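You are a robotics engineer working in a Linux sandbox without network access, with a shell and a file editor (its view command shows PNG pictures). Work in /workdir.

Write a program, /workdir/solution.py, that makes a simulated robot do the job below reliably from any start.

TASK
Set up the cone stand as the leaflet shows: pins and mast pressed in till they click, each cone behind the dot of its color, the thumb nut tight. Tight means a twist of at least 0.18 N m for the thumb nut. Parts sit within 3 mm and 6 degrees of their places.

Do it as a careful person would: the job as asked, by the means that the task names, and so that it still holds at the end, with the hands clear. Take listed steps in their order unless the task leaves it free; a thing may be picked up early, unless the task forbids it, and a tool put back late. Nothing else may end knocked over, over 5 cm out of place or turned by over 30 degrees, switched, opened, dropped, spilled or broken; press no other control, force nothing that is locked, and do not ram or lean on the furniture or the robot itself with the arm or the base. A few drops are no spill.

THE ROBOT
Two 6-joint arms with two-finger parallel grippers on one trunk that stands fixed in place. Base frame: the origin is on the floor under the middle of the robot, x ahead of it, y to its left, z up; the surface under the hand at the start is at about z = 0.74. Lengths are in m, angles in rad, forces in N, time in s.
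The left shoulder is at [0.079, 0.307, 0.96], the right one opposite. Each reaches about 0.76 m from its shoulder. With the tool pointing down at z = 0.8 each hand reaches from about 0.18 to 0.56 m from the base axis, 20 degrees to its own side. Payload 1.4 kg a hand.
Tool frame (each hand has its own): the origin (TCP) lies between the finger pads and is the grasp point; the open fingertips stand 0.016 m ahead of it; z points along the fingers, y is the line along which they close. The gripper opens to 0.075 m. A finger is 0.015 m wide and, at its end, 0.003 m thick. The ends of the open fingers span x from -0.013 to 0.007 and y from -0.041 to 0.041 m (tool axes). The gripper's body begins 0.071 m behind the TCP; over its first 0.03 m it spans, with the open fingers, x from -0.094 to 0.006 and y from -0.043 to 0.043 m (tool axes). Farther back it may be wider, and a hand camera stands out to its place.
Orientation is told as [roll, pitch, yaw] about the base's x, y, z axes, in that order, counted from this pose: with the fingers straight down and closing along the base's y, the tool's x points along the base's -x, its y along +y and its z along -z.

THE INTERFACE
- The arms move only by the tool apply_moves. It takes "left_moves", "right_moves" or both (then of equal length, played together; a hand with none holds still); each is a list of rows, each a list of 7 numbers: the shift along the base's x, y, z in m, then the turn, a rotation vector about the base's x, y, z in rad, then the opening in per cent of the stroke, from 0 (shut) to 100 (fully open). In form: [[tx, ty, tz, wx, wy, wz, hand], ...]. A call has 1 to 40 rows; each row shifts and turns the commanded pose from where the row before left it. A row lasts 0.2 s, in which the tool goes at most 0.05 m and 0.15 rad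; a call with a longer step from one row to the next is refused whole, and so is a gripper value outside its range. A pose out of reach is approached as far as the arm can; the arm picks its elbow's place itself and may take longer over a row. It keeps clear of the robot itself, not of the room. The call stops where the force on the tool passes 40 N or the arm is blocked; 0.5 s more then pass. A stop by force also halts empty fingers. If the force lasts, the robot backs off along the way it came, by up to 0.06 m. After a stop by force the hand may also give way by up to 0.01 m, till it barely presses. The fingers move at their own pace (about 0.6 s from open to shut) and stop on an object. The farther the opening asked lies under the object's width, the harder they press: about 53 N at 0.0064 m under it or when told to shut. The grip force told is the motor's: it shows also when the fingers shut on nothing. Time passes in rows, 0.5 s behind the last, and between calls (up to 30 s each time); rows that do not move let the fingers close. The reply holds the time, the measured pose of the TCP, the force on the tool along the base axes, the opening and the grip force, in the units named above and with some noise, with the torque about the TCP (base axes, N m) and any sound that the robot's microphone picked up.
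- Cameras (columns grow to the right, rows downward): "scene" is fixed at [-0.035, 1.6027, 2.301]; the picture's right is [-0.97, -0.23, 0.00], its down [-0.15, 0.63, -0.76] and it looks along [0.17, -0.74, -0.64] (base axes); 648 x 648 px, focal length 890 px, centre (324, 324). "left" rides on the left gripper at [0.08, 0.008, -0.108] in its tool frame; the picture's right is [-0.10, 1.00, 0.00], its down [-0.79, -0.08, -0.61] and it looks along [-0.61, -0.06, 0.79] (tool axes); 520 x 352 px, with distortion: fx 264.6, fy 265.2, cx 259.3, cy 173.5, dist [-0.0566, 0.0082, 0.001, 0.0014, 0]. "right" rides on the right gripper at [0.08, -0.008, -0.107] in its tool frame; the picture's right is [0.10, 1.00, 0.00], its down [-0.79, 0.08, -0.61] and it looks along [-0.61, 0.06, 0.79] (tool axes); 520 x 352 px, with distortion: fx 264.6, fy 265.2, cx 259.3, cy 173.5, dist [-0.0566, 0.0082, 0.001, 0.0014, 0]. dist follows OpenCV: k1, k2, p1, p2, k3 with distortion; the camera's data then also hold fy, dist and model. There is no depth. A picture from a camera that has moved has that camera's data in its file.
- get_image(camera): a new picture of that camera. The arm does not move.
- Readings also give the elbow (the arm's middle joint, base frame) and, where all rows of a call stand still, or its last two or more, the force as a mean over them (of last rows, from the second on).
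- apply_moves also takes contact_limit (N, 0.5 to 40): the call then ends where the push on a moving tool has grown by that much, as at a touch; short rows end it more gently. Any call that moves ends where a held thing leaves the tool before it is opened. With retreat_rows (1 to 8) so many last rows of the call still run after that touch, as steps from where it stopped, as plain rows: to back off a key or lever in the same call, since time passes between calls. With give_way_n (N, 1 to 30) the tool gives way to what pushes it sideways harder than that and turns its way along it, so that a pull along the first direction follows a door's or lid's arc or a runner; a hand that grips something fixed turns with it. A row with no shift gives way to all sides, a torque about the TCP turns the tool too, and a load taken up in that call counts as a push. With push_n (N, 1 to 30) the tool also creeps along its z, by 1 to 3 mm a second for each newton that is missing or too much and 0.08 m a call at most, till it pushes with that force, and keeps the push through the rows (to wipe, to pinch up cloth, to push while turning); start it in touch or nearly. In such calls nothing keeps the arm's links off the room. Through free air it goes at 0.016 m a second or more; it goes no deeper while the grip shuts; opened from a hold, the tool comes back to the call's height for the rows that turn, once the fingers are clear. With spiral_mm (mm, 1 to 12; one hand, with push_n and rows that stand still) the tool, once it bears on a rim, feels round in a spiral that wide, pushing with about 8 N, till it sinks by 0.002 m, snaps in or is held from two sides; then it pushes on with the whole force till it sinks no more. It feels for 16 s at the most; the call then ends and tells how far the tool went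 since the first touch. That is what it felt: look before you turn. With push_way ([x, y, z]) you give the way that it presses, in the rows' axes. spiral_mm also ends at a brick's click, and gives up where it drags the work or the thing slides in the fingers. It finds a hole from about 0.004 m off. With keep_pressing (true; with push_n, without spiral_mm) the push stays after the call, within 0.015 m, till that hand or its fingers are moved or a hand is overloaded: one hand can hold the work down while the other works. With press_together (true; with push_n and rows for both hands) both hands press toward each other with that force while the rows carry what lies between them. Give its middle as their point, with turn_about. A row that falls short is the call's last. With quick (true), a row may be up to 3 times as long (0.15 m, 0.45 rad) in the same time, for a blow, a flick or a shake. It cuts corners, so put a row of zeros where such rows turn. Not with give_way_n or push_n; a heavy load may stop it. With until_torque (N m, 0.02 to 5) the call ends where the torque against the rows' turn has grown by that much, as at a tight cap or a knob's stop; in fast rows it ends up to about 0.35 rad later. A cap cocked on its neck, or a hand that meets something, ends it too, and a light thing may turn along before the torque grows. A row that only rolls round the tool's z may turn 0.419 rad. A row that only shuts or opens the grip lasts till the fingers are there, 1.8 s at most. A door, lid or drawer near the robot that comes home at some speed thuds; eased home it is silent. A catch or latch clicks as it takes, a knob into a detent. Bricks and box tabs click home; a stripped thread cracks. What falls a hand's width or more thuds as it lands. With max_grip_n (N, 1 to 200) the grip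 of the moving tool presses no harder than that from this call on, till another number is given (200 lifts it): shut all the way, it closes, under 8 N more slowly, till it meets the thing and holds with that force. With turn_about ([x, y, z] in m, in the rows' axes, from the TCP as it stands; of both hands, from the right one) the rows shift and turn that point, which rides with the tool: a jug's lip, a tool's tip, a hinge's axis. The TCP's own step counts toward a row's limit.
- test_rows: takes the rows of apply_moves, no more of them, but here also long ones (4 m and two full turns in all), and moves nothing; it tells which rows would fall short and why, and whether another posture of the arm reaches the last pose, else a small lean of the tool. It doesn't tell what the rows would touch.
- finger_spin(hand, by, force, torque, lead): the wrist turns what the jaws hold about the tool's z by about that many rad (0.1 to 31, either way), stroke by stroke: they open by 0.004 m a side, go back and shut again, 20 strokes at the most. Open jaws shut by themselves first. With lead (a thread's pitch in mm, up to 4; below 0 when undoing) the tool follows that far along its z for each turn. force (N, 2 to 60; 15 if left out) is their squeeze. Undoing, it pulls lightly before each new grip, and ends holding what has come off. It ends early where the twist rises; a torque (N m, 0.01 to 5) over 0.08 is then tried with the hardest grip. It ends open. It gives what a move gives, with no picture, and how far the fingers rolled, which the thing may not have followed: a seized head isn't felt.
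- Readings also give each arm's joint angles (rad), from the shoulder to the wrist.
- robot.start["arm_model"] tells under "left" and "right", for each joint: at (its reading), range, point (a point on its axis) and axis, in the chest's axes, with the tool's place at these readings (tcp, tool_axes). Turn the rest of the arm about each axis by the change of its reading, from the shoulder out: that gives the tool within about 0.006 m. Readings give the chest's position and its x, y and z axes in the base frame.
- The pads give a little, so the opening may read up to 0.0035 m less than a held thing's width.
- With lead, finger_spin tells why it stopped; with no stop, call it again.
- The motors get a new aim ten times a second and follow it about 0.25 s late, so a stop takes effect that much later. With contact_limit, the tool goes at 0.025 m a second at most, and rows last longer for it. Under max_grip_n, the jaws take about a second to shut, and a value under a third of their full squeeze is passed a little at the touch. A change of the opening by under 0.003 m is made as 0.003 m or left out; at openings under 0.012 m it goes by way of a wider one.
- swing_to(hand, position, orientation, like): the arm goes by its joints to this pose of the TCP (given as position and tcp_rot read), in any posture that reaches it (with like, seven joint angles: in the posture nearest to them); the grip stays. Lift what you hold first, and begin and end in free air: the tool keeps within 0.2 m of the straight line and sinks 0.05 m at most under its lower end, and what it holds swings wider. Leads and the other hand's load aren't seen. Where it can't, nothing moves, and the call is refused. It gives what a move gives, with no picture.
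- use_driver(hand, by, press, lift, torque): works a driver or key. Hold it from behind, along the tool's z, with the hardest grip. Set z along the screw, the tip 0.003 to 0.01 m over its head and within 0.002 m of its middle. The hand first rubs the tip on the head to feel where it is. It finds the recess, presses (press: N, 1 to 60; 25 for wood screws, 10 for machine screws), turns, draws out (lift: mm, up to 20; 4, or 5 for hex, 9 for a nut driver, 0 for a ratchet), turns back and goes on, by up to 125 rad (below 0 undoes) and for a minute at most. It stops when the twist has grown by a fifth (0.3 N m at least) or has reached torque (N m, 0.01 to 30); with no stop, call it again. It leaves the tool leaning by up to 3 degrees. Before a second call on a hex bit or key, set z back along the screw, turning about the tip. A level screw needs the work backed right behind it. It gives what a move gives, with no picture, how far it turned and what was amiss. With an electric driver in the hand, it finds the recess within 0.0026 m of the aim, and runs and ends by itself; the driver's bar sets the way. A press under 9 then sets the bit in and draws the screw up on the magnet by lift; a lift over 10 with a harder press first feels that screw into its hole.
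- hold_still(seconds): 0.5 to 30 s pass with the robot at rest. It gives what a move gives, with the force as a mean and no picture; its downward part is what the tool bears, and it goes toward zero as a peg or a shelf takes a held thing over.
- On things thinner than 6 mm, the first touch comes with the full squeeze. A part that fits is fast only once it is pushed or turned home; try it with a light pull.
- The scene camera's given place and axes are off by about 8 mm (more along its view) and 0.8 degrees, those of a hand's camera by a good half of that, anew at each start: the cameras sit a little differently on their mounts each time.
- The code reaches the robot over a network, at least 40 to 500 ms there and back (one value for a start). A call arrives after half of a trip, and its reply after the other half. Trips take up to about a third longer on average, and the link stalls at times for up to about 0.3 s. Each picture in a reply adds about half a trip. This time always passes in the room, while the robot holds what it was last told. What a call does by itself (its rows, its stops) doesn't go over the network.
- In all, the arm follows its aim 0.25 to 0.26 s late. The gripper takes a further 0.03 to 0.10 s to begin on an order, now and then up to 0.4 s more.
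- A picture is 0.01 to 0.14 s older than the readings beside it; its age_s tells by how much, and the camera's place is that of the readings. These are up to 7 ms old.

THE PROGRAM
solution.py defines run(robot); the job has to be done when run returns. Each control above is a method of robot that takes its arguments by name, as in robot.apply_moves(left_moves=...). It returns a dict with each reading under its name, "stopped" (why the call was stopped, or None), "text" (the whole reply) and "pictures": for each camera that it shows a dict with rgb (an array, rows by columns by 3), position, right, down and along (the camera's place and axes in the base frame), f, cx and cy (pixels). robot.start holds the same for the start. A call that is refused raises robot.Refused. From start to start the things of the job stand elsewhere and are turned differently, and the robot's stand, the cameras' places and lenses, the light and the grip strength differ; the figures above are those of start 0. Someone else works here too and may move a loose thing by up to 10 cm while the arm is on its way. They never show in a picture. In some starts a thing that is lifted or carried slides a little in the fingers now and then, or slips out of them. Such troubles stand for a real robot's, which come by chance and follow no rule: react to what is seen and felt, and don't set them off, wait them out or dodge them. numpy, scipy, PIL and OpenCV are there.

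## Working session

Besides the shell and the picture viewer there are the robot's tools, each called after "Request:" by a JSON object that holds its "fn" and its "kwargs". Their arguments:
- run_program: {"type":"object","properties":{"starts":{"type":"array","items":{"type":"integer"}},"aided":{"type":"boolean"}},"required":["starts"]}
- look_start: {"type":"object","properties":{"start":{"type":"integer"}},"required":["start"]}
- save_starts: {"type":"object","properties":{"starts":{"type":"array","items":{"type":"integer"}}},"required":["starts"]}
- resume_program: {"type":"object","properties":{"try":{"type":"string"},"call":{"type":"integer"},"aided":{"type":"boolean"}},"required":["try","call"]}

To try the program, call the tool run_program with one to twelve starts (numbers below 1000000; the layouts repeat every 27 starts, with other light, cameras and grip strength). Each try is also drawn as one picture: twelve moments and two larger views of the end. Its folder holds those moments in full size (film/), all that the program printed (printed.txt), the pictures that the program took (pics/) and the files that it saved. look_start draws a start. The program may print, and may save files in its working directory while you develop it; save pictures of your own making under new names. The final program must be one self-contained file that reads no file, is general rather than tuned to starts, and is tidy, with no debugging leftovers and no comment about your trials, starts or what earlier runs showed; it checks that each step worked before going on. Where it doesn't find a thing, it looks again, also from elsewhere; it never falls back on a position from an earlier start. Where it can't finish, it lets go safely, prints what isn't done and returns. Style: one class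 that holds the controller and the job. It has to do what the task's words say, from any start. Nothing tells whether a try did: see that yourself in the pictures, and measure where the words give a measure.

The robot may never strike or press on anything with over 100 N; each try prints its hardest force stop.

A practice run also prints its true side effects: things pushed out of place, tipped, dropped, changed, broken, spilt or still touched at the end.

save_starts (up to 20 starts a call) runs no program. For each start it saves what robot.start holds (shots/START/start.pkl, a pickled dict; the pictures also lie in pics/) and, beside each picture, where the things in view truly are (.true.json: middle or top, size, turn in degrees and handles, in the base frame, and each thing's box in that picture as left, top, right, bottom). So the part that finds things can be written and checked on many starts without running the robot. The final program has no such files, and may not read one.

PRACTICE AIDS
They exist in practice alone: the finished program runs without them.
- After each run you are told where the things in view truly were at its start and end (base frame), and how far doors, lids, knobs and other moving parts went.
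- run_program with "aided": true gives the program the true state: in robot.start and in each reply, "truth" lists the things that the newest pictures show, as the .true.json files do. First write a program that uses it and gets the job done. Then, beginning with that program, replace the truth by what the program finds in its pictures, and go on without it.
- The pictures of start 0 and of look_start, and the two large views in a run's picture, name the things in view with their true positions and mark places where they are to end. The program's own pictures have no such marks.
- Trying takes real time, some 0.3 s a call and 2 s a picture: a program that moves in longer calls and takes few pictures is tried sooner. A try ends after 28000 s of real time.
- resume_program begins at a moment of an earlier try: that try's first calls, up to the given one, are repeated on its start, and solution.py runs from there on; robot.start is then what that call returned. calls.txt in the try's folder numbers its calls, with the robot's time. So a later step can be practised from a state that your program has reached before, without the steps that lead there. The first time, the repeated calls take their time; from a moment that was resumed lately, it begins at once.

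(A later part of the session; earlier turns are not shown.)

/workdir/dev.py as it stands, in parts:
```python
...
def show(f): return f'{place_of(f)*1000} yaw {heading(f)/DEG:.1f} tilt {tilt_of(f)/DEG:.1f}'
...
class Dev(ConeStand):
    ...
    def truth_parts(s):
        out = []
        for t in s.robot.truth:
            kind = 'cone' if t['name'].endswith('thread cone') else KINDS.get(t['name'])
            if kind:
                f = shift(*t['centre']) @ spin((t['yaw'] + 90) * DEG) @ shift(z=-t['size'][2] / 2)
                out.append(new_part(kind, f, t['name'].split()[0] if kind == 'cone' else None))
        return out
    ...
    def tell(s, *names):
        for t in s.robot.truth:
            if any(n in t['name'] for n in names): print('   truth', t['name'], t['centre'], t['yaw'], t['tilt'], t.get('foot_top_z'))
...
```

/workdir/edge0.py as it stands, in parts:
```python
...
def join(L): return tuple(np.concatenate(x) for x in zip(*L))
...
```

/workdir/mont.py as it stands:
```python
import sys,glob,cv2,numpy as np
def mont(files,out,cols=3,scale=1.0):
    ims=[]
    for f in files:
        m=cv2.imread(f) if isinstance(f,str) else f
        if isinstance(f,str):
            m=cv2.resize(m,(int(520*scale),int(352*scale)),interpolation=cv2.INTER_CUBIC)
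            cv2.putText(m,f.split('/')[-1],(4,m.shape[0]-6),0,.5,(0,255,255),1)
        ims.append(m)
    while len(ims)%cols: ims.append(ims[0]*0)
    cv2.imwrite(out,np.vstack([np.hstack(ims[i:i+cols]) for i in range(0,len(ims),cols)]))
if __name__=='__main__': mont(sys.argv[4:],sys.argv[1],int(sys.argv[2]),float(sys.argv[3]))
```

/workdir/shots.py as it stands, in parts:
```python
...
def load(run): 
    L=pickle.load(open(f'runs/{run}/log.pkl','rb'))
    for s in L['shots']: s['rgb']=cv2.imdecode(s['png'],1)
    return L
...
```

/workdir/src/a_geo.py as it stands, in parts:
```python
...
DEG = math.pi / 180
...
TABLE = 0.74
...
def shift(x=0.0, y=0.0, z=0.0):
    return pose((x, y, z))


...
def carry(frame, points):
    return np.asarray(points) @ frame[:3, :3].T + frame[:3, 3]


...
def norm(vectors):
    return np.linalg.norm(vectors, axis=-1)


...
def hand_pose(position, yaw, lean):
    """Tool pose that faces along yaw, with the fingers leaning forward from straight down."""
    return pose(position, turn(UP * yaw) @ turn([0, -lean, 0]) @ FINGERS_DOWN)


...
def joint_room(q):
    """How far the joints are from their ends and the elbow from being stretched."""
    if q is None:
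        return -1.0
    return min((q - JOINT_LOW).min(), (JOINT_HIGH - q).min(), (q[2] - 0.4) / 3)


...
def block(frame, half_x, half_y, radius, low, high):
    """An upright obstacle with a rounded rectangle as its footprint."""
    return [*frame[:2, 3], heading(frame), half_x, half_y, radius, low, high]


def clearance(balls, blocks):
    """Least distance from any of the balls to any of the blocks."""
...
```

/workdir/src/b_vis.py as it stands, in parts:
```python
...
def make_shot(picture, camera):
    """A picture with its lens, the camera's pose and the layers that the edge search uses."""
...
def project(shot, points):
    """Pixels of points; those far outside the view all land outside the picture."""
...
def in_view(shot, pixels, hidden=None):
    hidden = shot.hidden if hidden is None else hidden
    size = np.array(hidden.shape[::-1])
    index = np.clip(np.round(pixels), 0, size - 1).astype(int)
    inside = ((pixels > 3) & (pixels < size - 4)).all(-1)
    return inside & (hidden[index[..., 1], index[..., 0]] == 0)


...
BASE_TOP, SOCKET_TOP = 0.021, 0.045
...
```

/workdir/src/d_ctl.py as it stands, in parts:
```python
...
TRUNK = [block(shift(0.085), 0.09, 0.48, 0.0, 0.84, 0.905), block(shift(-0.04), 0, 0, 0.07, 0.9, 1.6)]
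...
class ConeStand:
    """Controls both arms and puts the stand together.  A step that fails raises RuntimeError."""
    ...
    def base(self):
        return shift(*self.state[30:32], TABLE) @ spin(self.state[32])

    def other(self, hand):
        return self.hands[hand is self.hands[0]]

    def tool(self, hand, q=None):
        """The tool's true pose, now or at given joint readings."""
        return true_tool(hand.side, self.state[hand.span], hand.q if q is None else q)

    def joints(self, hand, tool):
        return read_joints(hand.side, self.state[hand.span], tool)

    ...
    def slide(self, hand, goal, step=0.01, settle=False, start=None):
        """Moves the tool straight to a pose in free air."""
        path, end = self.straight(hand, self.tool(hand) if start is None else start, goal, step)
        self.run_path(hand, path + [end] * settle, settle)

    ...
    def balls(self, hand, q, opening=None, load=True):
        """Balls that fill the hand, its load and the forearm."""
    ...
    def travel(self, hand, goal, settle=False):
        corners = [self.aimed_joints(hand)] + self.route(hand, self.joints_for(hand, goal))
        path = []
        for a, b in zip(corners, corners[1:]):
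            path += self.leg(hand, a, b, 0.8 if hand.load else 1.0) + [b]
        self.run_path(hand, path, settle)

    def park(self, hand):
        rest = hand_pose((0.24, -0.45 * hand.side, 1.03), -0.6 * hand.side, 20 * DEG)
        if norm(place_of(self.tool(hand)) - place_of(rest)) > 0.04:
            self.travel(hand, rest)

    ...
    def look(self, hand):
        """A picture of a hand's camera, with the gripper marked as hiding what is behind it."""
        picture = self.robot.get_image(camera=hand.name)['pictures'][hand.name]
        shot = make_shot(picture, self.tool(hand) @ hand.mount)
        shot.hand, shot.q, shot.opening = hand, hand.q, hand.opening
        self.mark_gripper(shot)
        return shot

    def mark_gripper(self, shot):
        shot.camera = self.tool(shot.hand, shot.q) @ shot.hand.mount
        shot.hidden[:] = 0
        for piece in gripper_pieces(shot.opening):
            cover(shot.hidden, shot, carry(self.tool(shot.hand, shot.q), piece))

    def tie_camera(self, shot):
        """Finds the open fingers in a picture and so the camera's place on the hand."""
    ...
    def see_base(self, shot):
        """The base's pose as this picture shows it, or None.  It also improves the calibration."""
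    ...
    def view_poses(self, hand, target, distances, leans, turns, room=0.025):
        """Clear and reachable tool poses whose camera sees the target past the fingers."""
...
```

```bash
cd /workdir; cat src/c_parts.py; cat src/d_ctl.py
```

```text
# ------------------------------------------------------------------------------------ parts
# A part's frame lies in the middle of its underside, with z up; the bar runs along its y.

# Stacked pieces of each kind: half x, half y, corner radius, low and high (mm).
SHAPES = {'pin': [(0, 0, 6, 0, 82)],
          'mast': [(6, 6, 0, 0, 190)],
          'holder': [(0, 0, 26, 0, 5), (0, 0, 19, 5, 30)],
          'cone': [(0, 0, 27.5, 0, 40), (0, 0, 24, 40, 76), (0, 0, 15, 76, 86)],
          'bar': [(11, 122, 0, 0, 16)],
          'nut': [(0, 0, 13, 0, 15)]}


def new_part(kind, frame=None, colour=None):
    return Record(kind=kind, colour=colour, frame=frame, holder=None, grip=None, placed=False)


def piece_corners(half_x, half_y, radius, low, high):
    angles = (np.arange(12) + 0.5) * math.pi / 6
    out = np.c_[np.cos(angles), np.sin(angles)]
    ring = np.sign(out) * (half_x, half_y) + radius * out
    return np.vstack([np.c_[ring, np.full(12, z)] for z in (low, high)]) * MM


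def part_hull(part):
    return np.vstack([piece_corners(*piece) for piece in SHAPES[part.kind]])


def part_blocks(part):
    blocks = []
    for piece in SHAPES[part.kind]:
        heights = carry(part.frame, piece_corners(*piece))[:, 2]
        middle = part.frame @ shift(z=(piece[3] + piece[4]) / 2 * MM)
        blocks.append(block(middle, *np.array(piece[:3]) * MM, heights.min(), heights.max()))
    return blocks


def part_balls(part):
    """Balls (x, y, z, radius) in the part's frame that fill it."""
    balls = []
    for half_x, half_y, radius, low, high in SHAPES[part.kind]:
        size = min(half_x + radius, (high - low) / 2, 12)
        inner = piece_corners(max(half_x - size, 0), 0, max(radius - size, 0), 0, 0)[:12:2] / MM
        balls += [(x, y + along, z, size) for x, y, _ in np.unique(inner.round(1), axis=0)
                  for along in np.linspace(-1, 1, 1 + half_y // 10) * max(half_y - size, 0)
                  for z in np.linspace(low + size, high - size, max(1, int((high - low) / size / 1.5)))]
    return np.array(balls) * MM

# ------------------------------------------------------------------------------- controller

TRUNK = [block(shift(0.085), 0.09, 0.48, 0.0, 0.84, 0.905), block(shift(-0.04), 0, 0, 0.07, 0.9, 1.6)]
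ROW_SHIFT, ROW_TURN = 0.04, 0.13
SIGHT = np.array([-math.sin(19 * DEG), 0, math.cos(19 * DEG)])   # past the fingers, tool axes
DITHER = JOINT_SLACK * (1, 1, -1, 1, 1, 1)


class ConeStand:
    """Controls both arms and puts the stand together.  A step that fails raises RuntimeError."""

    def __init__(self, robot):
        self.robot = robot
        self.state = np.zeros(33)     # the errors of both arms, then the base's x, y and yaw
        self.doubt = spread(*ARM_ERRORS, *ARM_ERRORS, 1, 1, 1)
        self.hands = [Record(name=name, side=side, span=slice(15 * k, 15 * k + 15), order=100.0,
                             load=None, mount=None, grip_limit=None)
                      for k, (name, side) in enumerate((('left', -1), ('right', 1)))]
        self.take_readings(robot.start)
        for hand in self.hands:
            hand.aim = hand.read
            hand.mount = inverse(hand.read) @ self.given_camera(robot.start['pictures'][hand.name])
        self.colours = None           # of the base's dots from left to right, once it is found
        self.parts = []
        self.fixtures = []

    # ---- readings and commands

    def take_readings(self, reply):
        for hand in self.hands:
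            rotation = Rotation.from_euler('xyz', reply[hand.name + '_tcp_rot']).as_matrix()
            hand.read = pose(reply[hand.name + '_position'], rotation @ FINGERS_DOWN)
            hand.q = np.delete(reply[hand.name + '_joint angles'], 2)
            hand.opening = reply[hand.name + '_opening']
            hand.force = np.array(reply[hand.name + '_ft_force'])
            hand.torque = np.array(reply[hand.name + '_ft_torque'])

    @staticmethod
    def given_camera(picture):
        axes = np.c_[picture['right'], picture['down'], picture['along']]
        return pose(picture['position'], Rotation.from_matrix(axes).as_matrix())

    @property
    def base(self):
        return shift(*self.state[30:32], TABLE) @ spin(self.state[32])

    def other(self, hand):
        return self.hands[hand is self.hands[0]]

    def tool(self, hand, q=None):
        """The tool's true pose, now or at given joint readings."""
        return true_tool(hand.side, self.state[hand.span], hand.q if q is None else q)

    def joints(self, hand, tool):
        return read_joints(hand.side, self.state[hand.span], tool)

    def joints_for(self, hand, tool):
        q = self.joints(hand, tool)
        if joint_room(q) < 0:
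            raise RuntimeError(f'a pose is out of the {hand.name} arm\'s reach')
        return q

    def send(self, hand, path, orders=None, **options):
        """Commands one row for each set of joint angles, and returns the last reply."""
        for first in range(0, len(path), 40):
            rows, aim = [], hand.aim
            for k, q in enumerate(path[first:first + 40], first):
                goal = forward(hand.side, q)[0]
                hand.order = hand.order if orders is None else orders[k]
                rows.append([*(place_of(goal) - place_of(aim)).tolist(),
                             *turn_of(goal @ inverse(aim)).tolist(), float(hand.order)])
                aim = goal
            reply = self.apply(hand, rows, aim, **options)
            if reply['stopped'] or reply['short']:
                break
        return reply

    def apply(self, hand, rows, aim, **options):
        """Plays rows.  After a stop or a push the robot's aim is taken to be where the tool is."""
        reply = dict(self.robot.apply_moves(**{hand.name + '_moves': rows}, **options))
        self.take_readings(reply)
        reply['short'] = 'out of reach' in reply['text']
        hand.aim = hand.read if reply['stopped'] or reply['short'] or 'push_n' in options else aim
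        return reply

    def stay(self, hand, rows=1, **options):
        return self.apply(hand, [[0.0] * 6 + [float(hand.order)]] * rows, hand.aim, **options)

    def open_to(self, hand, width):
        hand.order = 100 * min(1.0, width / STROKE)
        self.stay(hand)

    def shut(self, hand, force):
        hand.order = 0.0
        self.stay(hand, 3, max_grip_n=force)

    def aimed_joints(self, hand):
        q = backward(hand.side, hand.aim)
        return hand.q if q is None else q

    def leg(self, hand, start, end, pace=1.0):
        """Joint angles, one set a row, along a straight line in joint space."""
        frames = [forward(hand.side, q)[0] for q in np.linspace(start, end, 9)]
        steps = np.array([gap(a, b) for a, b in zip(frames, frames[1:])])
        rows = 8 * max(norm(steps[:, :3]).max() / ROW_SHIFT, norm(steps[:, 3:]).max() / ROW_TURN)
        return list(np.linspace(start, end, int(rows / pace) + 2)[1:])

    @staticmethod
    def dither(q):
        """A fading shake of the command, which frees the joints from their friction."""
        return [q + DITHER * size * (-1) ** k for k, size in enumerate(np.linspace(1.7, 0.5, 10))] + [q]

    def run_path(self, hand, path, settle=False):
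        reply = self.send(hand, path + (self.dither(path[-1]) if settle else []))
        if reply['stopped'] or reply['short']:
            raise RuntimeError(f'the {hand.name} arm was stopped: {reply["stopped"] or "out of reach"}')
        if settle:
            offset = gap(hand.aim, hand.read)
            hand.aim = hand.aim @ nudge(offset * (0.8 if norm(offset[:3]) > 2 * MM else 0.4))

    def straight(self, hand, start, end, step):
        """Joint angles along a straight line of the tool, led ahead by the joints' lag."""
        move, twist = place_of(end) - place_of(start), turn_of(end @ inverse(start))
        count = int(max(norm(move) / step, norm(twist) / (3 * step))) + 1
        path = np.array([self.joints_for(hand, pose(place_of(start) + share * move,
                                                    turn(share * twist) @ start[:3, :3]))
                         for share in np.linspace(0, 1, count + 1)])
        lead = JOINT_SLACK * np.clip((path[1:] - path[0]) / 0.004, -1, 1)
        return list(path[1:] + 0.85 * lead), path[-1]

    def slide(self, hand, goal, step=0.01, settle=False, start=None):
        """Moves the tool straight to a pose in free air."""
        path, end = self.straight(hand, self.tool(hand) if start is None else start, goal, step)
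        self.run_path(hand, path + [end] * settle, settle)

    def adjust(self, hand, goal):
        """Brings the tool exactly to a pose close by."""
        self.run_path(hand, self.leg(hand, self.aimed_joints(hand), self.joints_for(hand, goal), 0.4), True)

    # ---- paths

    def obstacles(self, hand=None, without=()):
        blocks = TRUNK + [block(shift(0.6), 0.45, 1.2, 0.0, 0.6, TABLE)] + self.fixtures
        if self.colours:
            blocks += [block(self.base, *BASE_HALF, 0.0, TABLE, TABLE + BASE_TOP),
                       block(self.base @ pose(SOCKET), 0.015, 0.015, 0.0, TABLE, TABLE + SOCKET_TOP)]
        for part in self.parts:
            if part.frame is not None and part.holder is None and not any(part is p for p in without):
                blocks += part_blocks(part)
        if hand is not None:
            other = self.other(hand)
            flange, places, _ = forward(other.side, other.q)
            limb = [*np.linspace(places[2], places[3], 5), *np.linspace(places[4], carry(flange, (-0.044, 0, -0.08)), 3)]
            balls = np.vstack([self.balls(other, other.q)[::3], np.c_[limb, np.full(8, 0.075)]])
            blocks += [block(shift(x, y), 0, 0, radius + 0.01, z - radius, z + radius) for x, y, z, radius in balls]
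        return np.array(blocks)

    def balls(self, hand, q, opening=None, load=True):
        """Balls that fill the hand, its load and the forearm."""
        errors = self.state[hand.span]
        flange, places, _ = forward(hand.side, q + joint_errors(errors, q))
        own = hand_balls(hand.opening if opening is None else opening)
        if load and hand.load is not None:
            held = part_balls(hand.load)
            own = np.vstack([own, np.c_[carry(hand.load.grip, held[:, :3]), held[:, 3]]])
        arm = np.c_[np.linspace(places[2], places[3], 5), np.full(5, 0.045)]
        return np.vstack([np.c_[carry(flange @ nudge(errors[9:]), own[:, :3]), own[:, 3]], arm])

    def route(self, hand, goal):
        """Joint-space corners of a path that keeps clear of all known things."""
        start, blocks = self.aimed_joints(hand), self.obstacles(hand)
        ends = [(self.balls(hand, q), clearance(self.balls(hand, q), blocks)) for q in (start, goal)]

        def travelled(a, b):
            return norm(a[:, :3] - b[:, :3]).max()

        def clear(a, b):
            count = int(travelled(self.balls(hand, a), self.balls(hand, b)) / 0.015) + 2
            for share in sorted(np.linspace(0, 1, count), key=lambda s: abs(s - 0.5)):
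                balls = self.balls(hand, a + share * (b - a))
                need = min(0.025, *[room - 0.002 + 0.1 * travelled(balls, end) for end, room in ends])
                if clearance(balls, blocks) < need:
                    return False
            return True

        def ways_out(q):
            tool = self.tool(hand, q)
            outward = unit((place_of(tool) - shoulder(hand.side)) * (1, 1, 0))
            corners = [self.joints(hand, pose(place_of(tool) + up * UP - back * outward,
                                              turn(lean * np.cross(outward, UP)) @ tool[:3, :3]))
                       for up in (0.04, 0.09, 0.15, 0.22) for back in (-0.06, 0.0, 0.05, 0.12)
                       for lean in (0.0, 0.4)]
            return [q] + [c for c in corners if joint_room(c) > 0.03 and clear(q, c)]

        if clear(start, goal):
            return [goal]
        pairs = [(a, b) for ups in [ways_out(goal)] for a in ways_out(start) for b in ups]
        for a, b in sorted(pairs, key=lambda p: norm(p[0] - start) + norm(p[1] - p[0]) + norm(goal - p[1])):
            if clear(a, b):
                return [q for q in (a, b) if q is not start and q is not goal] + [goal]
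        raise RuntimeError(f'no clear path for the {hand.name} arm')

    def travel(self, hand, goal, settle=False):
        corners = [self.aimed_joints(hand)] + self.route(hand, self.joints_for(hand, goal))
        path = []
        for a, b in zip(corners, corners[1:]):
            path += self.leg(hand, a, b, 0.8 if hand.load else 1.0) + [b]
        self.run_path(hand, path, settle)

    def park(self, hand):
        rest = hand_pose((0.24, -0.45 * hand.side, 1.03), -0.6 * hand.side, 20 * DEG)
        if norm(place_of(self.tool(hand)) - place_of(rest)) > 0.04:
            self.travel(hand, rest)

    # ---- cameras and calibration

    def look(self, hand):
        """A picture of a hand's camera, with the gripper marked as hiding what is behind it."""
        picture = self.robot.get_image(camera=hand.name)['pictures'][hand.name]
        shot = make_shot(picture, self.tool(hand) @ hand.mount)
        shot.hand, shot.q, shot.opening = hand, hand.q, hand.opening
        self.mark_gripper(shot)
        return shot

    def mark_gripper(self, shot):
        shot.camera = self.tool(shot.hand, shot.q) @ shot.hand.mount
        shot.hidden[:] = 0
        for piece in gripper_pieces(shot.opening):
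            cover(shot.hidden, shot, carry(self.tool(shot.hand, shot.q), piece))

    def tie_camera(self, shot):
        """Finds the open fingers in a picture and so the camera's place on the hand."""
        hand, outline = shot.hand, finger_outline(shot.hand.side)
        nothing = np.zeros_like(shot.hidden)
        start, _ = best_shift(shot, self.tool(hand, shot.q), outline, grid(MM, 0.015, 0.015, 0.015), nothing)
        fit = fit_outline([(shot, nothing)], outline, start, start, spread(*[0.005] * 3, *[0.006] * 3))
        if fit.share < 0.7:
            return False
        hand.mount = inverse(fit.frame) @ shot.camera
        self.mark_gripper(shot)
        return True

    def masked(self, shot, subject=None):
        """The shot's mask with all known parts added that may hide the subject (None: the base)."""
        hidden, eye = shot.hidden.copy(), place_of(shot.camera)
        for part in self.parts:
            if part.frame is None or part is subject:
                continue
            frame = self.tool(part.holder) @ part.grip if part.holder else part.frame
            corners = carry(frame, part_hull(part))
            nearer = subject is None or part.holder or (
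                not subject.holder and norm(corners - eye).min() < norm(place_of(subject.frame) - eye)
                and norm(place_of(frame)[:2] - eye[:2]) < norm(place_of(subject.frame)[:2] - eye[:2]))
            if nearer and carry(inverse(shot.camera), corners)[:, 2].min() > 0.01:
                cover(hidden, shot, corners, 3)
        return hidden

    def see_base(self, shot):
        """The base's pose as this picture shows it, or None.  It also improves the calibration."""
        views, fit = [(shot, self.masked(shot))], None
        if self.colours:
            start, _ = best_shift(shot, self.base, base_outline, grid(MM, 0.008, 0.008, 0), views[0][1])
            fit = fit_outline(views, base_outline, start, start, spread(0.004, 0.004, 0.002, 0.006, 0.006, 0.02))
        if fit is None or fit.share < 0.75 or fit.hits < 60:
            found = find_base(shot, self.colours)
            if found is None:
                return None
            if self.colours is None:
                self.state[30:] = *found.frame[:2, 3], heading(found.frame)
            fit = fit_outline(views, base_outline, found.frame, found.frame, spread(*[0.008] * 3, *[0.03] * 3))
            if fit.share < 0.65 or fit.hits < 60:
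                return None
            self.colours = found.colours
        seen = inverse(shot.camera) @ fit.frame
        self.learn(shot, seen, fit.doubt)
        self.mark_gripper(shot)
        return shot.camera @ seen

    def learn(self, shot, seen, noise):
        """Kalman update of the arm's errors and the base's place from one sight of the base."""
        hand = shot.hand

        def miss(state):
            camera = true_tool(hand.side, state[hand.span], shot.q) @ hand.mount
            return gap(seen, inverse(camera) @ shift(*state[30:32], TABLE) @ spin(state[32]))

        lever = transport(inverse(hand.mount @ seen))
        noise = 3 * noise + lever @ spread(*[0.7 * MM] * 3, *[0.003] * 3) @ lever.T
        for drift in (0.1 * MM, 0.05):
            doubt = self.doubt + spread(*[0] * 30, drift, drift, 5 * drift)
            state = self.state
            for _ in range(3):
                off = miss(state)
                slopes = np.array([miss(state + 1e-5 * axis) - off for axis in np.eye(33)]).T / 1e-5
                surprise = off + slopes @ (self.state - state)
                weight = np.linalg.inv(slopes @ doubt @ slopes.T + noise)
                gain = doubt @ slopes.T @ weight
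                state = self.state - gain @ surprise
            if surprise @ weight @ surprise < 25:
                self.state, self.doubt = state, doubt - gain @ slopes @ doubt
                return


    def view_poses(self, hand, target, distances, leans, turns, room=0.025):
        """Clear and reachable tool poses whose camera sees the target past the fingers."""
        blocks, away = self.obstacles(hand), target - shoulder(hand.side)
        for distance in distances:
            for lean in leans:
                for angle in turns:
                    tool = hand_pose(target, math.atan2(away[1], away[0]) + angle * DEG, lean * DEG)
                    tool = tool @ pose(-place_of(hand.mount) - distance * SIGHT)
                    q = self.joints(hand, tool)
                    if joint_room(q) > 0.06 and clearance(self.balls(hand, q, STROKE), blocks) > room:
                        yield tool

    def calibrate(self, hand):
        """Looks at the base from several sides."""
        self.park(self.other(hand))
        tied, seen, used = False, 0, []
        for x, y, lean in ((0.34, 0.1, 12), (0.37, 0.1, 24), (0.30, 0.1, 2), (0.35, 0.0, 16)):
            self.travel(hand, hand_pose((x, -hand.side * y, 0.99), 0.35 * hand.side, lean * DEG))
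            shot = self.look(hand)
            tied = tied or self.tie_camera(shot)
            if tied and self.see_base(shot) is not None:
                break
        else:
            raise RuntimeError(f'the {hand.name} camera does not find the base')
        views = [(tool, self.joints(hand, tool)) for tool in self.view_poses(
            hand, carry(self.base, (-0.01, 0, BASE_TOP)), (0.2, 0.25, 0.32), (-5, 8, 20, 32), range(-50, 51, 25))]
        while seen < 5 and len(used) < 9:
            used.append(hand.q)
            self.travel(hand, max(views, key=lambda view: norm(np.array(used) - view[1]).min())[0])
            seen += self.see_base(self.look(hand)) is not None
        if seen < 3:
            raise RuntimeError(f'the {hand.name} arm cannot be calibrated')
```

```bash
cd /workdir; cat dev.py; cat shots.py; cat mk.sh; cat dump2.py
```

```text
import pickle, time, traceback, os
np.set_printoptions(precision=1, suppress=True, linewidth=170)
class Logged:
    def __init__(s, robot): s.r = robot; s.start = robot.start; s.Refused = robot.Refused; s.n = 0; s.truth = robot.start.get('truth'); s.t = 0; s.calls = []
    def __getattr__(s, name):
        def call(**k):
            s.n += 1
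            r = getattr(s.r, name)(**k)
            if r.get('truth'): s.truth = r['truth']
            s.t = r.get('time_s', s.t)
            extra = [l for l in r['text'].split('\n') if l and not l.startswith(('time_s', 'left_', 'right_', 'chest')) and 'joints allow' not in l]
            if extra and name != 'get_image': print(f'   [{s.n} t{s.t:.0f}]', ' | '.join(extra)[:400])
            s.calls.append((s.n, name, k, {a: b for a, b in r.items() if a not in ('pictures', 'truth')}))
            return r
        return call
def show(f): return f'{place_of(f)*1000} yaw {heading(f)/DEG:.1f} tilt {tilt_of(f)/DEG:.1f}'
KINDS = {'spool pin': 'pin', 'square mast': 'mast', 'cone holder': 'holder', 'thread guide bar': 'bar', 'thumb nut': 'nut'}
class Dev(ConeStand):
    def __init__(s, robot):
        s.calls = 26; s.shots = []; s.tag = ''
        if len(robot.start.get('pictures', ())) == 3: super().__init__(Logged(robot))
        else: s.robot = Logged(robot)
    def look(s, hand, tag=None):
        shot = super().look(hand)
        s.shots.append(dict(n=s.robot.n, tag=tag or s.tag, hand=hand.name, q=hand.q, opening=hand.opening, state=s.state.copy(), mount=hand.mount, camera=shot.camera, tool=s.tool(hand), other=s.tool(s.other(hand)),
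            png=cv2.imencode('.png', shot.rgb)[1], f=shot.focal, c=shot.centre, lens=shot.lens, truth=s.robot.truth))
        return shot
    def truth_parts(s):
        out = []
        for t in s.robot.truth:
            kind = 'cone' if t['name'].endswith('thread cone') else KINDS.get(t['name'])
            if kind:
                f = shift(*t['centre']) @ spin((t['yaw'] + 90) * DEG) @ shift(z=-t['size'][2] / 2)
                out.append(new_part(kind, f, t['name'].split()[0] if kind == 'cone' else None))
        return out
    def true_frame(s, kind, near):
        b = [t for t in s.robot.truth if 'stand base' in t['name']]
        if b: s.gauge = place_of(s.base) - (*b[0]['centre'][:2], TABLE)
        return pose(s.gauge) @ min((p.frame for p in s.truth_parts() if p.kind == kind), key=lambda f: norm(place_of(f) - near))
    def bear(s, hand, tool, point, forces, wiggle=0.0):
        q = s.joints_for(hand, tool); path = []
        for k, f in enumerate(forces):
            path.append(q + lead_for(hand.side, q, point, -UP * f) + wiggle * DITHER * (-1) ** k * (k < len(forces) - 1))
        a = s.aimed_joints(hand); path = s.leg(hand, a, path[0])[:-1] + path
        r = s.send(hand, path); g = gap(tool, s.tool(hand)); q1 = s.aimed_joints(hand)
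        print(f'[{s.robot.n} t{s.robot.t:.0f}] bear {forces[-1]:.0f} off {tool[:3,:3] @ g[:3] * 1000} rot {tool[:3,:3] @ g[3:] / DEG} dq {(hand.q - q) * 1000} F {hand.force} T {hand.torque*100} open {hand.opening*1000:.1f}')
        return r
    def xpick(s, hand, part, local, yaw, lean, width, force, lift=0.04):
        grip = hand_pose(carry(part.frame, local), yaw * DEG, lean * DEG)
        s.open_to(hand, width)
        s.travel(hand, shift(z=0.05) @ grip); s.look(hand, 'over ' + part.kind)
        s.slide(hand, grip, settle=True); s.look(hand, 'at'); s.shut(hand, force); s.status(hand, 'shut')
        s.slide(hand, shift(z=lift) @ grip, 0.008); s.look(hand, 'lifted')
        part.holder, hand.load, part.grip = hand, part, inverse(grip) @ part.frame
    def xhover(s, hand, part, frame, high=0.02, low=0.003):
        goal = frame @ inverse(part.grip)
        s.travel(hand, shift(z=high) @ goal, True); s.see_base(s.look(hand, 'hover'))
        f = s.true_frame(part.kind, place_of(frame)); part.grip = inverse(s.tool(hand)) @ pose(place_of(f), (s.tool(hand) @ part.grip)[:3, :3])
        goal = frame @ inverse(part.grip)
        s.slide(hand, shift(z=low) @ goal, settle=True); s.status(hand, 'near'); s.look(hand, 'near'); s.off(part, frame)
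        return goal
    def off(s, part, frame): print('  off', (place_of(s.true_frame(part.kind, place_of(frame))) - place_of(frame)) * 1000, [(t['yaw'], t['tilt']) for t in s.robot.truth if norm(np.array(t['centre'][:2]) - frame[:2, 3]) < 0.012 and part.kind in t['name'].split()[-1]])
    def xrelease(s, hand, part, frame, width, up=0.05):
        s.open_to(hand, width); s.look(hand, 'open'); s.off(part, frame); part.frame = s.true_frame(part.kind, place_of(frame)); part.holder = hand.load = None
        s.slide(hand, shift(z=up) @ s.tool(hand))
    def xview(s, hand, target, yaw, lean, d, tag):
        s.travel(hand, hand_pose(target, yaw * DEG, lean * DEG) @ pose(-place_of(hand.mount) - d * SIGHT)); return s.look(hand, tag)
    def tell(s, *names):
        for t in s.robot.truth:
            if any(n in t['name'] for n in names): print('   truth', t['name'], t['centre'], t['yaw'], t['tilt'], t.get('foot_top_z'))
    def status(s, hand, tag=''):
        print(f'[{s.robot.n} t{s.robot.t:.0f}] {tag} {hand.name} {place_of(s.tool(hand))*1000} F {hand.force} T {hand.torque*100} open {hand.opening*1000:.1f}')
    def checkpoint(s, name):
        s.calls = s.robot.n
        pickle.dump({k: v for k, v in s.__dict__.items() if k not in ('robot', 'shots')}, open(f'cp_{name}.pkl', 'wb')); print('checkpoint', name, 'call', s.robot.n)
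    def restore(s, path):
        s.__dict__.update(pickle.load(open(path, 'rb'))); s.robot.n = s.calls
    def save(s):
        pickle.dump(dict(shots=s.shots, calls=s.robot.calls), open('log.pkl', 'wb'))
def run(robot):
    s = Dev(robot)
    try: experiment(s)
    except Exception: traceback.print_exc()
    finally: s.save()
import sys,pickle,cv2,numpy as np
from mont import mont
def load(run): 
    L=pickle.load(open(f'runs/{run}/log.pkl','rb'))
    for s in L['shots']: s['rgb']=cv2.imdecode(s['png'],1)
    return L
if __name__=='__main__':
    L=load(sys.argv[1])['shots'];sel=eval('np.r_['+sys.argv[2]+']') if len(sys.argv)>2 else range(len(L))
    cols=int(sys.argv[3]) if len(sys.argv)>3 else 3;sc=float(sys.argv[4]) if len(sys.argv)>4 else 1
    crop=eval(sys.argv[5]) if len(sys.argv)>5 else None
    ims=[]
    for i in sel:
        if i>=len(L): break
        s=L[i];m=s['rgb'][...,::-1]
        if crop: m=m[crop[1]:crop[3],crop[0]:crop[2]]
        m=cv2.resize(m,None,fx=sc,fy=sc,interpolation=cv2.INTER_CUBIC);cv2.putText(m,f"{i} c{s['n']} {s['hand'][0]} {s['tag']}",(4,m.shape[0]-6),0,.5,(0,255,255),1);ims.append(m)
    mont(ims,'v/a.png',cols);print(len(L))
#!/bin/bash
cd /workdir; cat src/[a-z]_*.py "$@" > solution.py; python3 -m py_compile solution.py
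import json,pickle,numpy as np
for s in range(27):
    T={}
    for c in('scene','left','right'):
        t=json.load(open(f'shots/{s}/pics/000_{c}.true.json'))
        for th in t['things']: T[(th['name'],tuple(th['centre']))]=th
    def f(n): return ' '.join('(%d,%d%s%s)'%(th['centre'][0]*1000,th['centre'][1]*1000,(',y%d'%th['yaw']) if n in('base','bar','mast') else '',(',t%d'%th['tilt']) if th['tilt'] else '') for th in T.values() if n in th['name'])
    print(s,len(T),'B',f('base'),'H',f('holder'),'bar',f('bar'),'M',f('mast'),'N',f('nut'))
    print('      P',f('pin'),'C',*[c[0]+f(c+' thread') for c in('yellow','green','red','blue')], {th['name'] for th in T.values()}-{'cone stand base','cone holder','yellow thread cone','green thread cone','red thread cone','blue thread cone','thread guide bar','spool pin','square mast','thumb nut'} or '')
```

```bash
cd /workdir; python3 dump2.py; ls runs; ls runs/*/ | head -80; cat t11.py; cat x8.py
```

```text
0 16 B (456,-80,y-90) H (365,287) (308,-70) (366,202) (272,222,t18) bar (304,-442,y95) M (509,270,y-86) N (511,170)
      P (426,324) (430,264) (434,204) (438,145) C y(487,-445) g(391,-284) r(401,-452) b(483,-317) 
1 16 B (493,-142,y-87) H (348,267) (628,99,t11) (447,268) (358,37,t14) bar (370,-453,y-89) M (577,205,y-92) N (568,105)
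      P (499,268) (497,208) (494,148) (492,88) C y(570,-498) g(464,-377) r(455,-512) b(546,-377) 
2 16 B (432,64,y-84) H (332,592) (467,538,t12) (286,162) (375,323) bar (275,-132,y-81,t14) M (516,415,y-90) N (511,315)
      P (436,475) (436,415) (436,355) (436,295) C y(521,-329) g(411,-170) r(401,-305) b(489,-147) 
3 16 B (406,-80,y-90) H (299,412,t11) (378,391,t15) (260,312) (242,-29) bar (328,-249,y-180,t24) M (480,261,y-99) N (474,145)
      P (410,333) (401,273) (392,214) (383,155) C y(440,-485) g(372,-339) r(350,-456) b(461,-333) 
4 16 B (404,60,y-88) H (225,417,t17) (263,11) (210,331,t10) (289,602) bar (293,-321,y98) M (466,415,y-90) N (461,315)
      P (386,475) (386,415) (386,355) (386,295) C y(485,-320) g(394,-166) r(385,-312) b(476,-186) 
5 16 B (417,-26,y-93) H (285,280) (277,204) (218,396,t13) (630,249) bar (238,-242,y-91) M (466,315,y-90) N (451,202)
      P (386,375) (386,315) (386,255) (386,195) C y(436,-424) g(350,-277) r(336,-411) b(462,-247) 
6 16 B (406,20,y-90) H (229,504) (266,53) (253,271) (533,358) bar (213,-387,y101,t32) M (466,365,y-90) N (461,265)
      P (386,425) (386,365) (386,305) (386,245) C y(457,-376) g(361,-222) r(350,-357) b(473,-264) 
7 16 B (456,-130,y-90) H (325,361) (481,420) (303,-203) (293,61) bar (309,-442,y83) M (516,215,y-90) N (501,124)
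      P (436,275) (436,215) (436,155) (436,95) C y(482,-488) g(421,-363) r(400,-497) b(514,-339) 
8 16 B (453,20,y-96) H (239,456) (345,546) (595,255) (329,344) bar (327,-308,y110) M (516,365,y-90) N (511,265)
      P (436,425) (436,365) (436,305) (436,245) C y(550,-351) g(443,-219) r(440,-355) b(534,-183) 
9 16 B (436,-27,y-96) H (313,497) (286,293) (287,88) (686,305) bar (323,-437,y87) M (516,315,y-90) N (524,213)
      P (436,375) (436,315) (436,255) (436,195) C y(529,-417) g(414,-251) r(419,-404) b(513,-284) 
10 16 B (414,6,y-89) H (236,521) (230,77) (281,219) (358,541) bar (234,-98,y106,t3) M (483,358,y-89) N (480,258)
      P (402,416) (403,356) (404,296) (405,236) C y(454,-371) g(348,-215) r(354,-359) b(479,-205) 
11 16 B (385,-30,y-91) H (349,479) (208,267,t10) (242,-5) (324,321) bar (266,-345,y-90) M (466,315,y-90) N (470,224)
      P (386,375) (386,315) (386,255) (386,195) C y(464,-429) g(355,-286) r(351,-405) b(456,-295) 
12 16 B (496,20,y-86) H (518,553) (353,477,t11) (350,81) (592,429) bar (306,-376,y-91) M (576,357,y-89) N (572,257)
      P (495,416) (496,356) (496,296) (497,236) C y(561,-362) g(469,-218) r(461,-353) b(575,-222) 
13 16 B (551,-37,y-90) H (527,444,t12) (360,337,t10) (667,273,t10) (418,-113) bar (359,-323,y89) M (616,305,y-101) N (592,208)
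      P (548,379) (537,320) (526,261) (515,202) C y(601,-415) g(511,-270) r(501,-405) b(608,-275) 
14 16 B (557,-89,y-87) H (435,278) (411,58) (491,462) (392,-111) bar (379,-337,y-76,t9) M (616,265,y-90) N (595,170)
      P (536,325) (536,265) (536,205) (536,145) C y(622,-458) g(526,-326) r(520,-461) b(620,-301) 
15 16 B (567,-76,y-88) H (507,468) (463,241) (743,249) (471,125) bar (433,-500,y78) M (616,265,y-90) N (594,164)
      P (536,325) (536,265) (536,205) (536,145) C y(620,-428) g(545,-318) r(527,-452) b(638,-281) 
16 16 B (430,13,y-90) H (563,183,t11) (358,519) (234,82) (620,406) bar (261,-172,y-90) M (516,365,y-90) N (511,265)
      P (436,425) (436,365) (436,305) (436,245) C y(514,-371) g(435,-220) r(415,-354) b(524,-267) 
17 16 B (488,-86,y-93) H (348,31) (306,195) (416,256) (541,389,t11) bar (339,-229,y82,t3) M (584,266,y-91) N (577,166)
      P (505,327) (504,267) (502,207) (501,147) C y(533,-433) g(442,-298) r(439,-454) b(537,-320) 
18 16 B (500,27,y-90) H (407,518) (348,277) (359,-45) (575,507) bar (388,-213,y-90) M (560,362,y-90) N (555,262)
      P (480,422) (480,362) (480,302) (480,242) C y(558,-357) g(470,-211) r(458,-345) b(550,-252) 
19 16 B (570,-73,y-93) H (452,162) (702,40) (370,-6) (382,-165) bar (378,-454,y-90) M (616,265,y-90) N (611,165)
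      P (536,325) (536,265) (536,205) (536,145) C y(559,-440) g(472,-281) r(477,-463) b(563,-308) 
20 16 B (560,-27,y-90) H (358,296,t10) (430,487) (461,180) (380,9) bar (449,-394,y86) M (616,315,y-90) N (602,195)
      P (536,375) (536,315) (536,255) (536,195) C y(615,-420) g(525,-232) r(516,-403) b(626,-270) 
21 16 B (502,76,y-85) H (340,176) (601,607) (367,-23) (598,507) bar (416,-237,y-179) M (566,415,y-90) N (561,315)
      P (486,475) (486,415) (486,355) (486,295) C y(557,-328) g(474,-179) r(458,-313) b(575,-147) 
22 16 B (392,-76,y-89) H (210,184,t10) (321,310) (333,142) (259,37) bar (222,-339,y-92) M (466,265,y-90) N (461,165)
      P (386,325) (386,265) (386,205) (386,145) C y(487,-449) g(378,-302) r(387,-452) b(477,-329) 
23 16 B (515,15,y-96) H (364,489,t11) (593,417) (409,279) bar (348,-270,y-68) M (566,365,y-90) N (561,265)
      P (486,425) (486,365) (486,305) (486,245) C y(580,-333) g(471,-217) r(465,-352) b(556,-221) {'cone stand thread parts board'}
24 16 B (404,-32,y-95) H (506,459) (259,28) (293,208) (233,-139) bar (286,-346,y-94) M (466,315,y-90) N (469,228)
      P (386,375) (386,315) (386,255) (386,195) C y(465,-429) g(386,-278) r(366,-412) b(479,-309) 
25 16 B (470,-85,y-90) H (367,352) (662,247) (351,31) (331,-170) bar (316,-409,y-83) M (506,273,y-91) N (484,159)
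      P (427,335) (426,275) (424,215) (423,155) C y(507,-458) g(401,-324) r(407,-459) b(499,-338) 
26 16 B (416,-29,y-86) H (244,188) (223,291,t14) (276,-98) (266,-9) bar (215,-273,y-84,t15) M (466,330,y-87) N (467,229)
      P (383,385) (386,325) (390,265) (393,205) C y(438,-412) g(340,-258) r(339,-400) b(447,-243) 
003_start4
004_start11
004_start6
005_start4
006_start4
007_start4
008_start4
009_start4
010_start4
011_start4
012_start4
013_start4
014_start4
015_start4
016_start4
runs/003_start4/:
calls.txt
film.png
log.pkl
printed.txt
solution.py

runs/004_start11/:
calls.txt
film.png
log.pkl
printed.txt
solution.py

runs/004_start6/:
calls.txt
film.png
log.pkl
printed.txt
solution.py

runs/005_start4/:
calls.txt
cp_cal.pkl
cp_near.pkl
film
film.png
log.pkl
pics
printed.txt
solution.py

runs/006_start4/:
calls.txt
film
film.png
pics
printed.txt
solution.py

runs/007_start4/:
calls.txt
cp_pins.pkl
film
film.png
log.pkl
pics
printed.txt
solution.py

runs/008_start4/:
calls.txt
cp_cone.pkl
film
film.png
log.pkl
pics
printed.txt
solution.py

runs/009_start4/:
calls.txt
cp_cone.pkl
film
film.png
log.pkl
pics
printed.txt
solution.py

runs/010_start4/:
calls.txt
film
film.png
log.pkl
pics
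printed.txt
solution.py

runs/011_start4/:
import pickle
for f in 'a_geo b_vis c_parts d_ctl'.split(): exec(open(f'src/{f}.py').read())
class R: start=pickle.load(open('shots/4/start.pkl','rb'))
s=ConeStand(R);h=s.hands[0]
xs,ys=np.meshgrid(np.arange(.16,.82,.02),np.arange(.72,-.1,-.02),indexing='ij');P=np.stack([xs,ys,xs*0+.75],-1).reshape(-1,3);cnt=0
for x,y,yaw,lean in((.29,.10,-20,-8),(.29,.28,0,-10),(.29,.47,15,-8),(.36,.47,15,14),(.40,.30,0,24),(.36,.14,-10,14)):
    T=hand_pose((x,y,1.0),yaw*DEG,lean*DEG);q=s.joints(h,T);print(joint_room(q),clearance(s.balls(h,q),np.array(TRUNK)))
    sh=make_shot(R.start['pictures']['left'],T@h.mount);sh.hand=h;sh.q=q;sh.opening=.075;s.mark_gripper(sh)
    cnt=cnt+np.all([in_view(sh,project(sh,P+o)) for o in((.025,0,.02),(-.025,0,0),(0,.025,0),(0,-.025,0))],0)
for x,r in zip(xs[::-1,0],cnt.reshape(xs.shape)[::-1]): print('%.2f'%x,''.join(str(v) if v else '.' for v in r))
def experiment(s):
    s.restore('/workdir/runs/015_start4/cp_neartight.pkl')
    L, R = s.hands; n = L.load
    p = carry(s.base, SOCKET + (0, 0, 0.166)); top = pose(p)
    g = inverse(n.grip); y0 = heading(g) - math.pi
    hi, lo = 23 * DEG - y0, -100 * DEG - y0
    a = hi; z = -0.0112; p1 = p + (0.002, 0.002, 0)
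    for stroke, force in enumerate((14, 20, 26, 32, 40, 48, 60, 60)):
        parts = 1 if stroke < 1 else 4
        for part in range(parts):
            b = hi + (lo - hi) * (part + 1) / parts
            angles = np.linspace(a, b, int(abs(a - b) / 0.12) + 2)
            qs = [s.joints_for(L, pose(p1 + UP * z) @ spin(t) @ g) for t in angles]
            path = [q + 0.85 * JOINT_SLACK * np.clip((q - q0) / 0.004, -1, 1) for q0, q in zip(qs, qs[1:])]
            r = s.send(L, s.leg(L, s.aimed_joints(L), path[0])[:-1] + path + path[-1:] * 3); a = b
            t = pose(p + UP * z) @ spin(a) @ g; d = gap(t @ n.grip, s.tool(L) @ n.grip)
            print(f'{stroke} rot {d[3:] / DEG} Tz {L.torque[2] * 100:.0f} open {L.opening * 1000:.1f} grip {r["left_grip_force"]}')
        s.look(L, 'stroke'); s.off(n, top); s.tell('stand base')
        s.open_to(L, 0.037)
        qs = [s.joints_for(L, pose(p1 + UP * z) @ spin(t) @ g) for t in np.linspace(a, hi, int(abs(a - hi) / 0.12) + 2)]; a = hi
        s.send(L, [q + 0.85 * JOINT_SLACK * np.clip((q - q0) / 0.004, -1, 1) for q0, q in zip(qs, qs[1:])])
        s.shut(L, force)
    s.open_to(L, 0.037); s.slide(L, shift(z=0.04) @ s.tool(L))
```

View /workdir/start0/pics/000_scene.png

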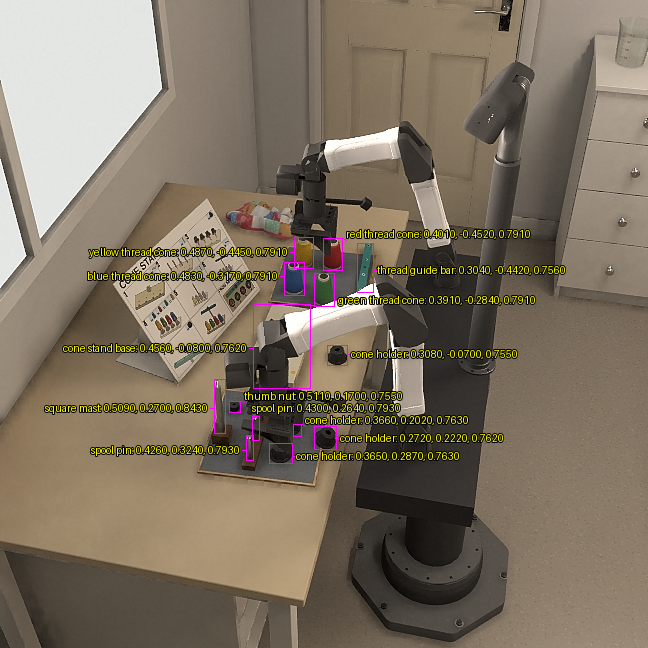

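```bash
cd /workdir; cat > t12.py <<'E'
import pickle,json
for f in 'a_geo b_vis c_parts d_ctl'.split(): exec(open(f'src/{f}.py').read())
class R: start=pickle.load(open('shots/4/start.pkl','rb'))
s=ConeStand(R);h=s.hands[0]
xs,ys=np.meshgrid(np.arange(.16,.82,.02),np.arange(.72,-.2,-.02),indexing='ij');P=np.stack([xs,ys,xs*0+.75],-1).reshape(-1,3);cnt=0
for x,y,yaw,lean in((.30,.05,-80,6),(.30,.25,-70,6),(.28,.30,0,2),(.30,.36,75,6),(.28,.52,60,8),(.36,.47,15,16),(.40,.30,0,24),(.37,.12,-15,20)):
    T=hand_pose((x,y,1.0),yaw*DEG,lean*DEG);q=s.joints(h,T);print(joint_room(q),clearance(s.balls(h,q),np.array(TRUNK)), q)
    sh=make_shot(R.start['pictures']['left'],T@h.mount);sh.hand=h;sh.q=q;sh.opening=.075;s.mark_gripper(sh)
    cnt=cnt+np.all([in_view(sh,project(sh,P+o)) for o in((.025,0,.02),(-.025,0,0),(0,.025,0),(0,-.025,0))],0)
for x,r in zip(xs[::-1,0],cnt.reshape(xs.shape)[::-1]): print('%.2f'%x,''.join(str(v) if v else '.' for v in r))
S={}
for k in range(27):
    for th in json.load(open(f'shots/{k}/pics/000_scene.true.json'))['things']: S.setdefault(th['name'],set()).add(tuple(th['size']))
for k,v in S.items(): print(k,v)
E
python3 t12.py
```

```text
0.14868363233644621 0.1156883654271717 [ 0.84563589  0.35823099  1.30771424  1.38631637  1.51607742 -0.54818123]
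0.18643905324006527 0.11664869145429387 [ 0.29174743 -0.06083935  1.79111725  1.34856095  1.48690693 -0.92734845]
0.16716700158827136 0.12736781953791632 [-0.         -0.06063381  1.79948688  1.367833    1.57079633  0.        ]
0.1828172953327709 0.11606142510282165 [-0.33337879 -0.05521639  1.78576705  1.3521827   1.65745942  0.97306536]
0.2410380204892606 0.11905119561769308 [-0.80137639  0.19014419  1.52200566  1.29396198  1.60467098  0.24352275]
0.37412621942372715 0.1787006505872665 [-0.51815427  0.1926001   1.52237866  1.15604126  1.50084973 -0.2468301 ]
0.43892713364765196 0.1739376495610635 [-0.          0.04010903  1.7167814   0.96582321  1.57079633  0.        ]
0.381274221083042 0.172567840180938 [0.537877   0.18176404 1.54382266 1.07916417 1.6641611  0.26019145]
0.80 1222233444434432122222222222212333333222222221
0.78 1122233444434432122222233222122333342222222222
0.76 1122233444443432222222233222222333422222222322
0.74 1122233344444442232222333223222334422222223222
0.72 1112223344444442232223333333222344222222233222
0.70 1112223334444442444334444544423444222222332222
0.68 1111223334444453344444444544424443222223332222
0.66 2111223334444444344444445554434442222333322222
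0.64 1211123333444444444554455555344432223333322223
0.62 1121123333444445445555555555344332233333222232
0.60 1122213333344444445556655555444322333333223323
0.58 2112223333344444465566655555443333333333333233
0.56 2211223333344444555566665554443223333334333343
0.54 3221133433334444455566665554433223333344434433
0.52 3432133443333444446556655554432223333444444333
0.50 3443322234433444445446655554332223344454444333
0.48 3344333233332233333335445544322223445544443333
0.46 3344433443333333323333333322222234455444433332
0.44 3334443444333433223332333321121224454444333322
0.42 33344444444444432233212222111.1234444444433322
0.40 3333444444444332122221122221122223444444333333
0.38 3333444333333322222211122221222222333444443333
0.36 3322233333333222222211122222222222333334433333
0.34 2222233333333222222111122222222222333333323333
0.32 2222223333332222222111112222222222333333222232
0.30 .122223333322222222111112222222222333332222221
0.28 ..11111113222222221111112222222222332211111111
0.26 .11111111211111111....112222222222222111111111
0.24 111111111..1111111.......111112211222111111111
0.22 11111111..1111111........11111111.111111111...
0.20 11111111111111111........11111111.11111111....
0.18 11111121111111111........11111111121111111....
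0.16 1111121111111111..........11111111222211111...
cone stand base {(0.292, 0.132, 0.045)}
cone holder {(0.053, 0.05, 0.03)}
yellow thread cone {(0.055, 0.055, 0.086)}
green thread cone {(0.055, 0.055, 0.086)}
red thread cone {(0.055, 0.055, 0.086)}
blue thread cone {(0.055, 0.055, 0.086)}
thread guide bar {(0.244, 0.022, 0.016)}
spool pin {(0.012, 0.012, 0.082)}
square mast {(0.012, 0.012, 0.19)}
thumb nut {(0.026, 0.025, 0.015)}
cone stand thread parts board {(0.27, 0.27, 0.008)}
```

```bash
cd /workdir; python3 - <<'E'
s=open('src/d_ctl.py').read()
s=s.replace("""        self.fixtures = []
""","""        self.fixtures = []
        self.ceiling = TABLE + 0.2    # all that is not yet surveyed is taken to be lower than this
""")
s=s.replace("block(shift(0.6), 0.45, 1.2, 0.0, 0.6, TABLE)]","block(shift(0.6), 0.45, 1.2, 0.0, 0.6, self.ceiling)]")
i=s.index("    def calibrate(self, hand):")
s=s[:i].rstrip()+'''

    def high_view(self, hand, x, y, yaw, lean):
        """A picture from above everything; y and yaw are given as for the left hand."""
        self.travel(hand, hand_pose((x, -hand.side * y, 1.0), -hand.side * yaw * DEG, lean * DEG))
        return self.look(hand)

    def first_sight(self, hand):
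        """Ties a hand's camera to its fingers and finds the base."""
        tied = False
        for view in ((0.34, 0.1, -20, 12), (0.37, 0.1, -20, 24), (0.3, 0.1, -20, 2), (0.35, 0.0, -20, 16)):
            shot = self.high_view(hand, *view)
            tied = tied or self.tie_camera(shot)
            if tied and self.see_base(shot) is not None:
                return
        raise RuntimeError(f'the {hand.name} camera does not find the base')

    def calibrate(self, hand, distances, count):
        """Looks at the base from several sides, and returns the shots."""
        views = [(tool, self.joints(hand, tool)) for tool in self.view_poses(
            hand, carry(self.base, (-0.01, 0, BASE_TOP)), distances, (-5, 8, 20, 32), range(-60, 61, 20))]
        shots, used = [], []
        while views and len(shots) < count and len(used) < 2 * count:
            used.append(hand.q)
            self.travel(hand, max(views, key=lambda view: norm(np.array(used) - view[1]).min())[0])
            shot = self.look(hand)
            if self.see_base(shot) is not None:
                shots.append(shot)
        return shots
'''
open('src/d_ctl.py','w').write(s)
E
cat > x9.py <<'E'
SURVEY = [(0.37, 0.12, -15, 20), (0.30, 0.05, -80, 6), (0.30, 0.25, -70, 6), (0.30, 0.44, -65, 6), (0.40, 0.30, 0, 24),
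          (0.36, 0.47, 15, 16), (0.30, 0.36, 75, 6), (0.30, 0.17, 60, 6)]
def experiment(s):
    for hand in s.hands:
        s.slide(hand, shift(z=1.01 - s.tool(hand)[2, 3]) @ s.tool(hand), 0.03)
    seen = {}
    for hand in s.hands:
        s.park(s.other(hand))
        s.tag = 'first'; s.first_sight(hand)
        s.tag = 'high'; print('high', len(s.calibrate(hand, (0.36, 0.42, 0.48), 3)))
        s.tag = 'survey'
        for view in SURVEY:
            shot = s.high_view(hand, *view); s.see_base(shot)
    s.robot.get_image(camera='scene')
    s.parts = s.truth_parts(); print(len(s.parts)); s.ceiling = TABLE + 0.008
    for hand in s.hands[::-1]:
        s.park(s.other(hand))
        s.tag = 'low'; print('low', len(s.calibrate(hand, (0.2, 0.25), 3)))
    print('base', show(s.base), s.colours); s.tell('stand base')
E
./mk.sh dev.py x9.py
```

```text
(no output)
```

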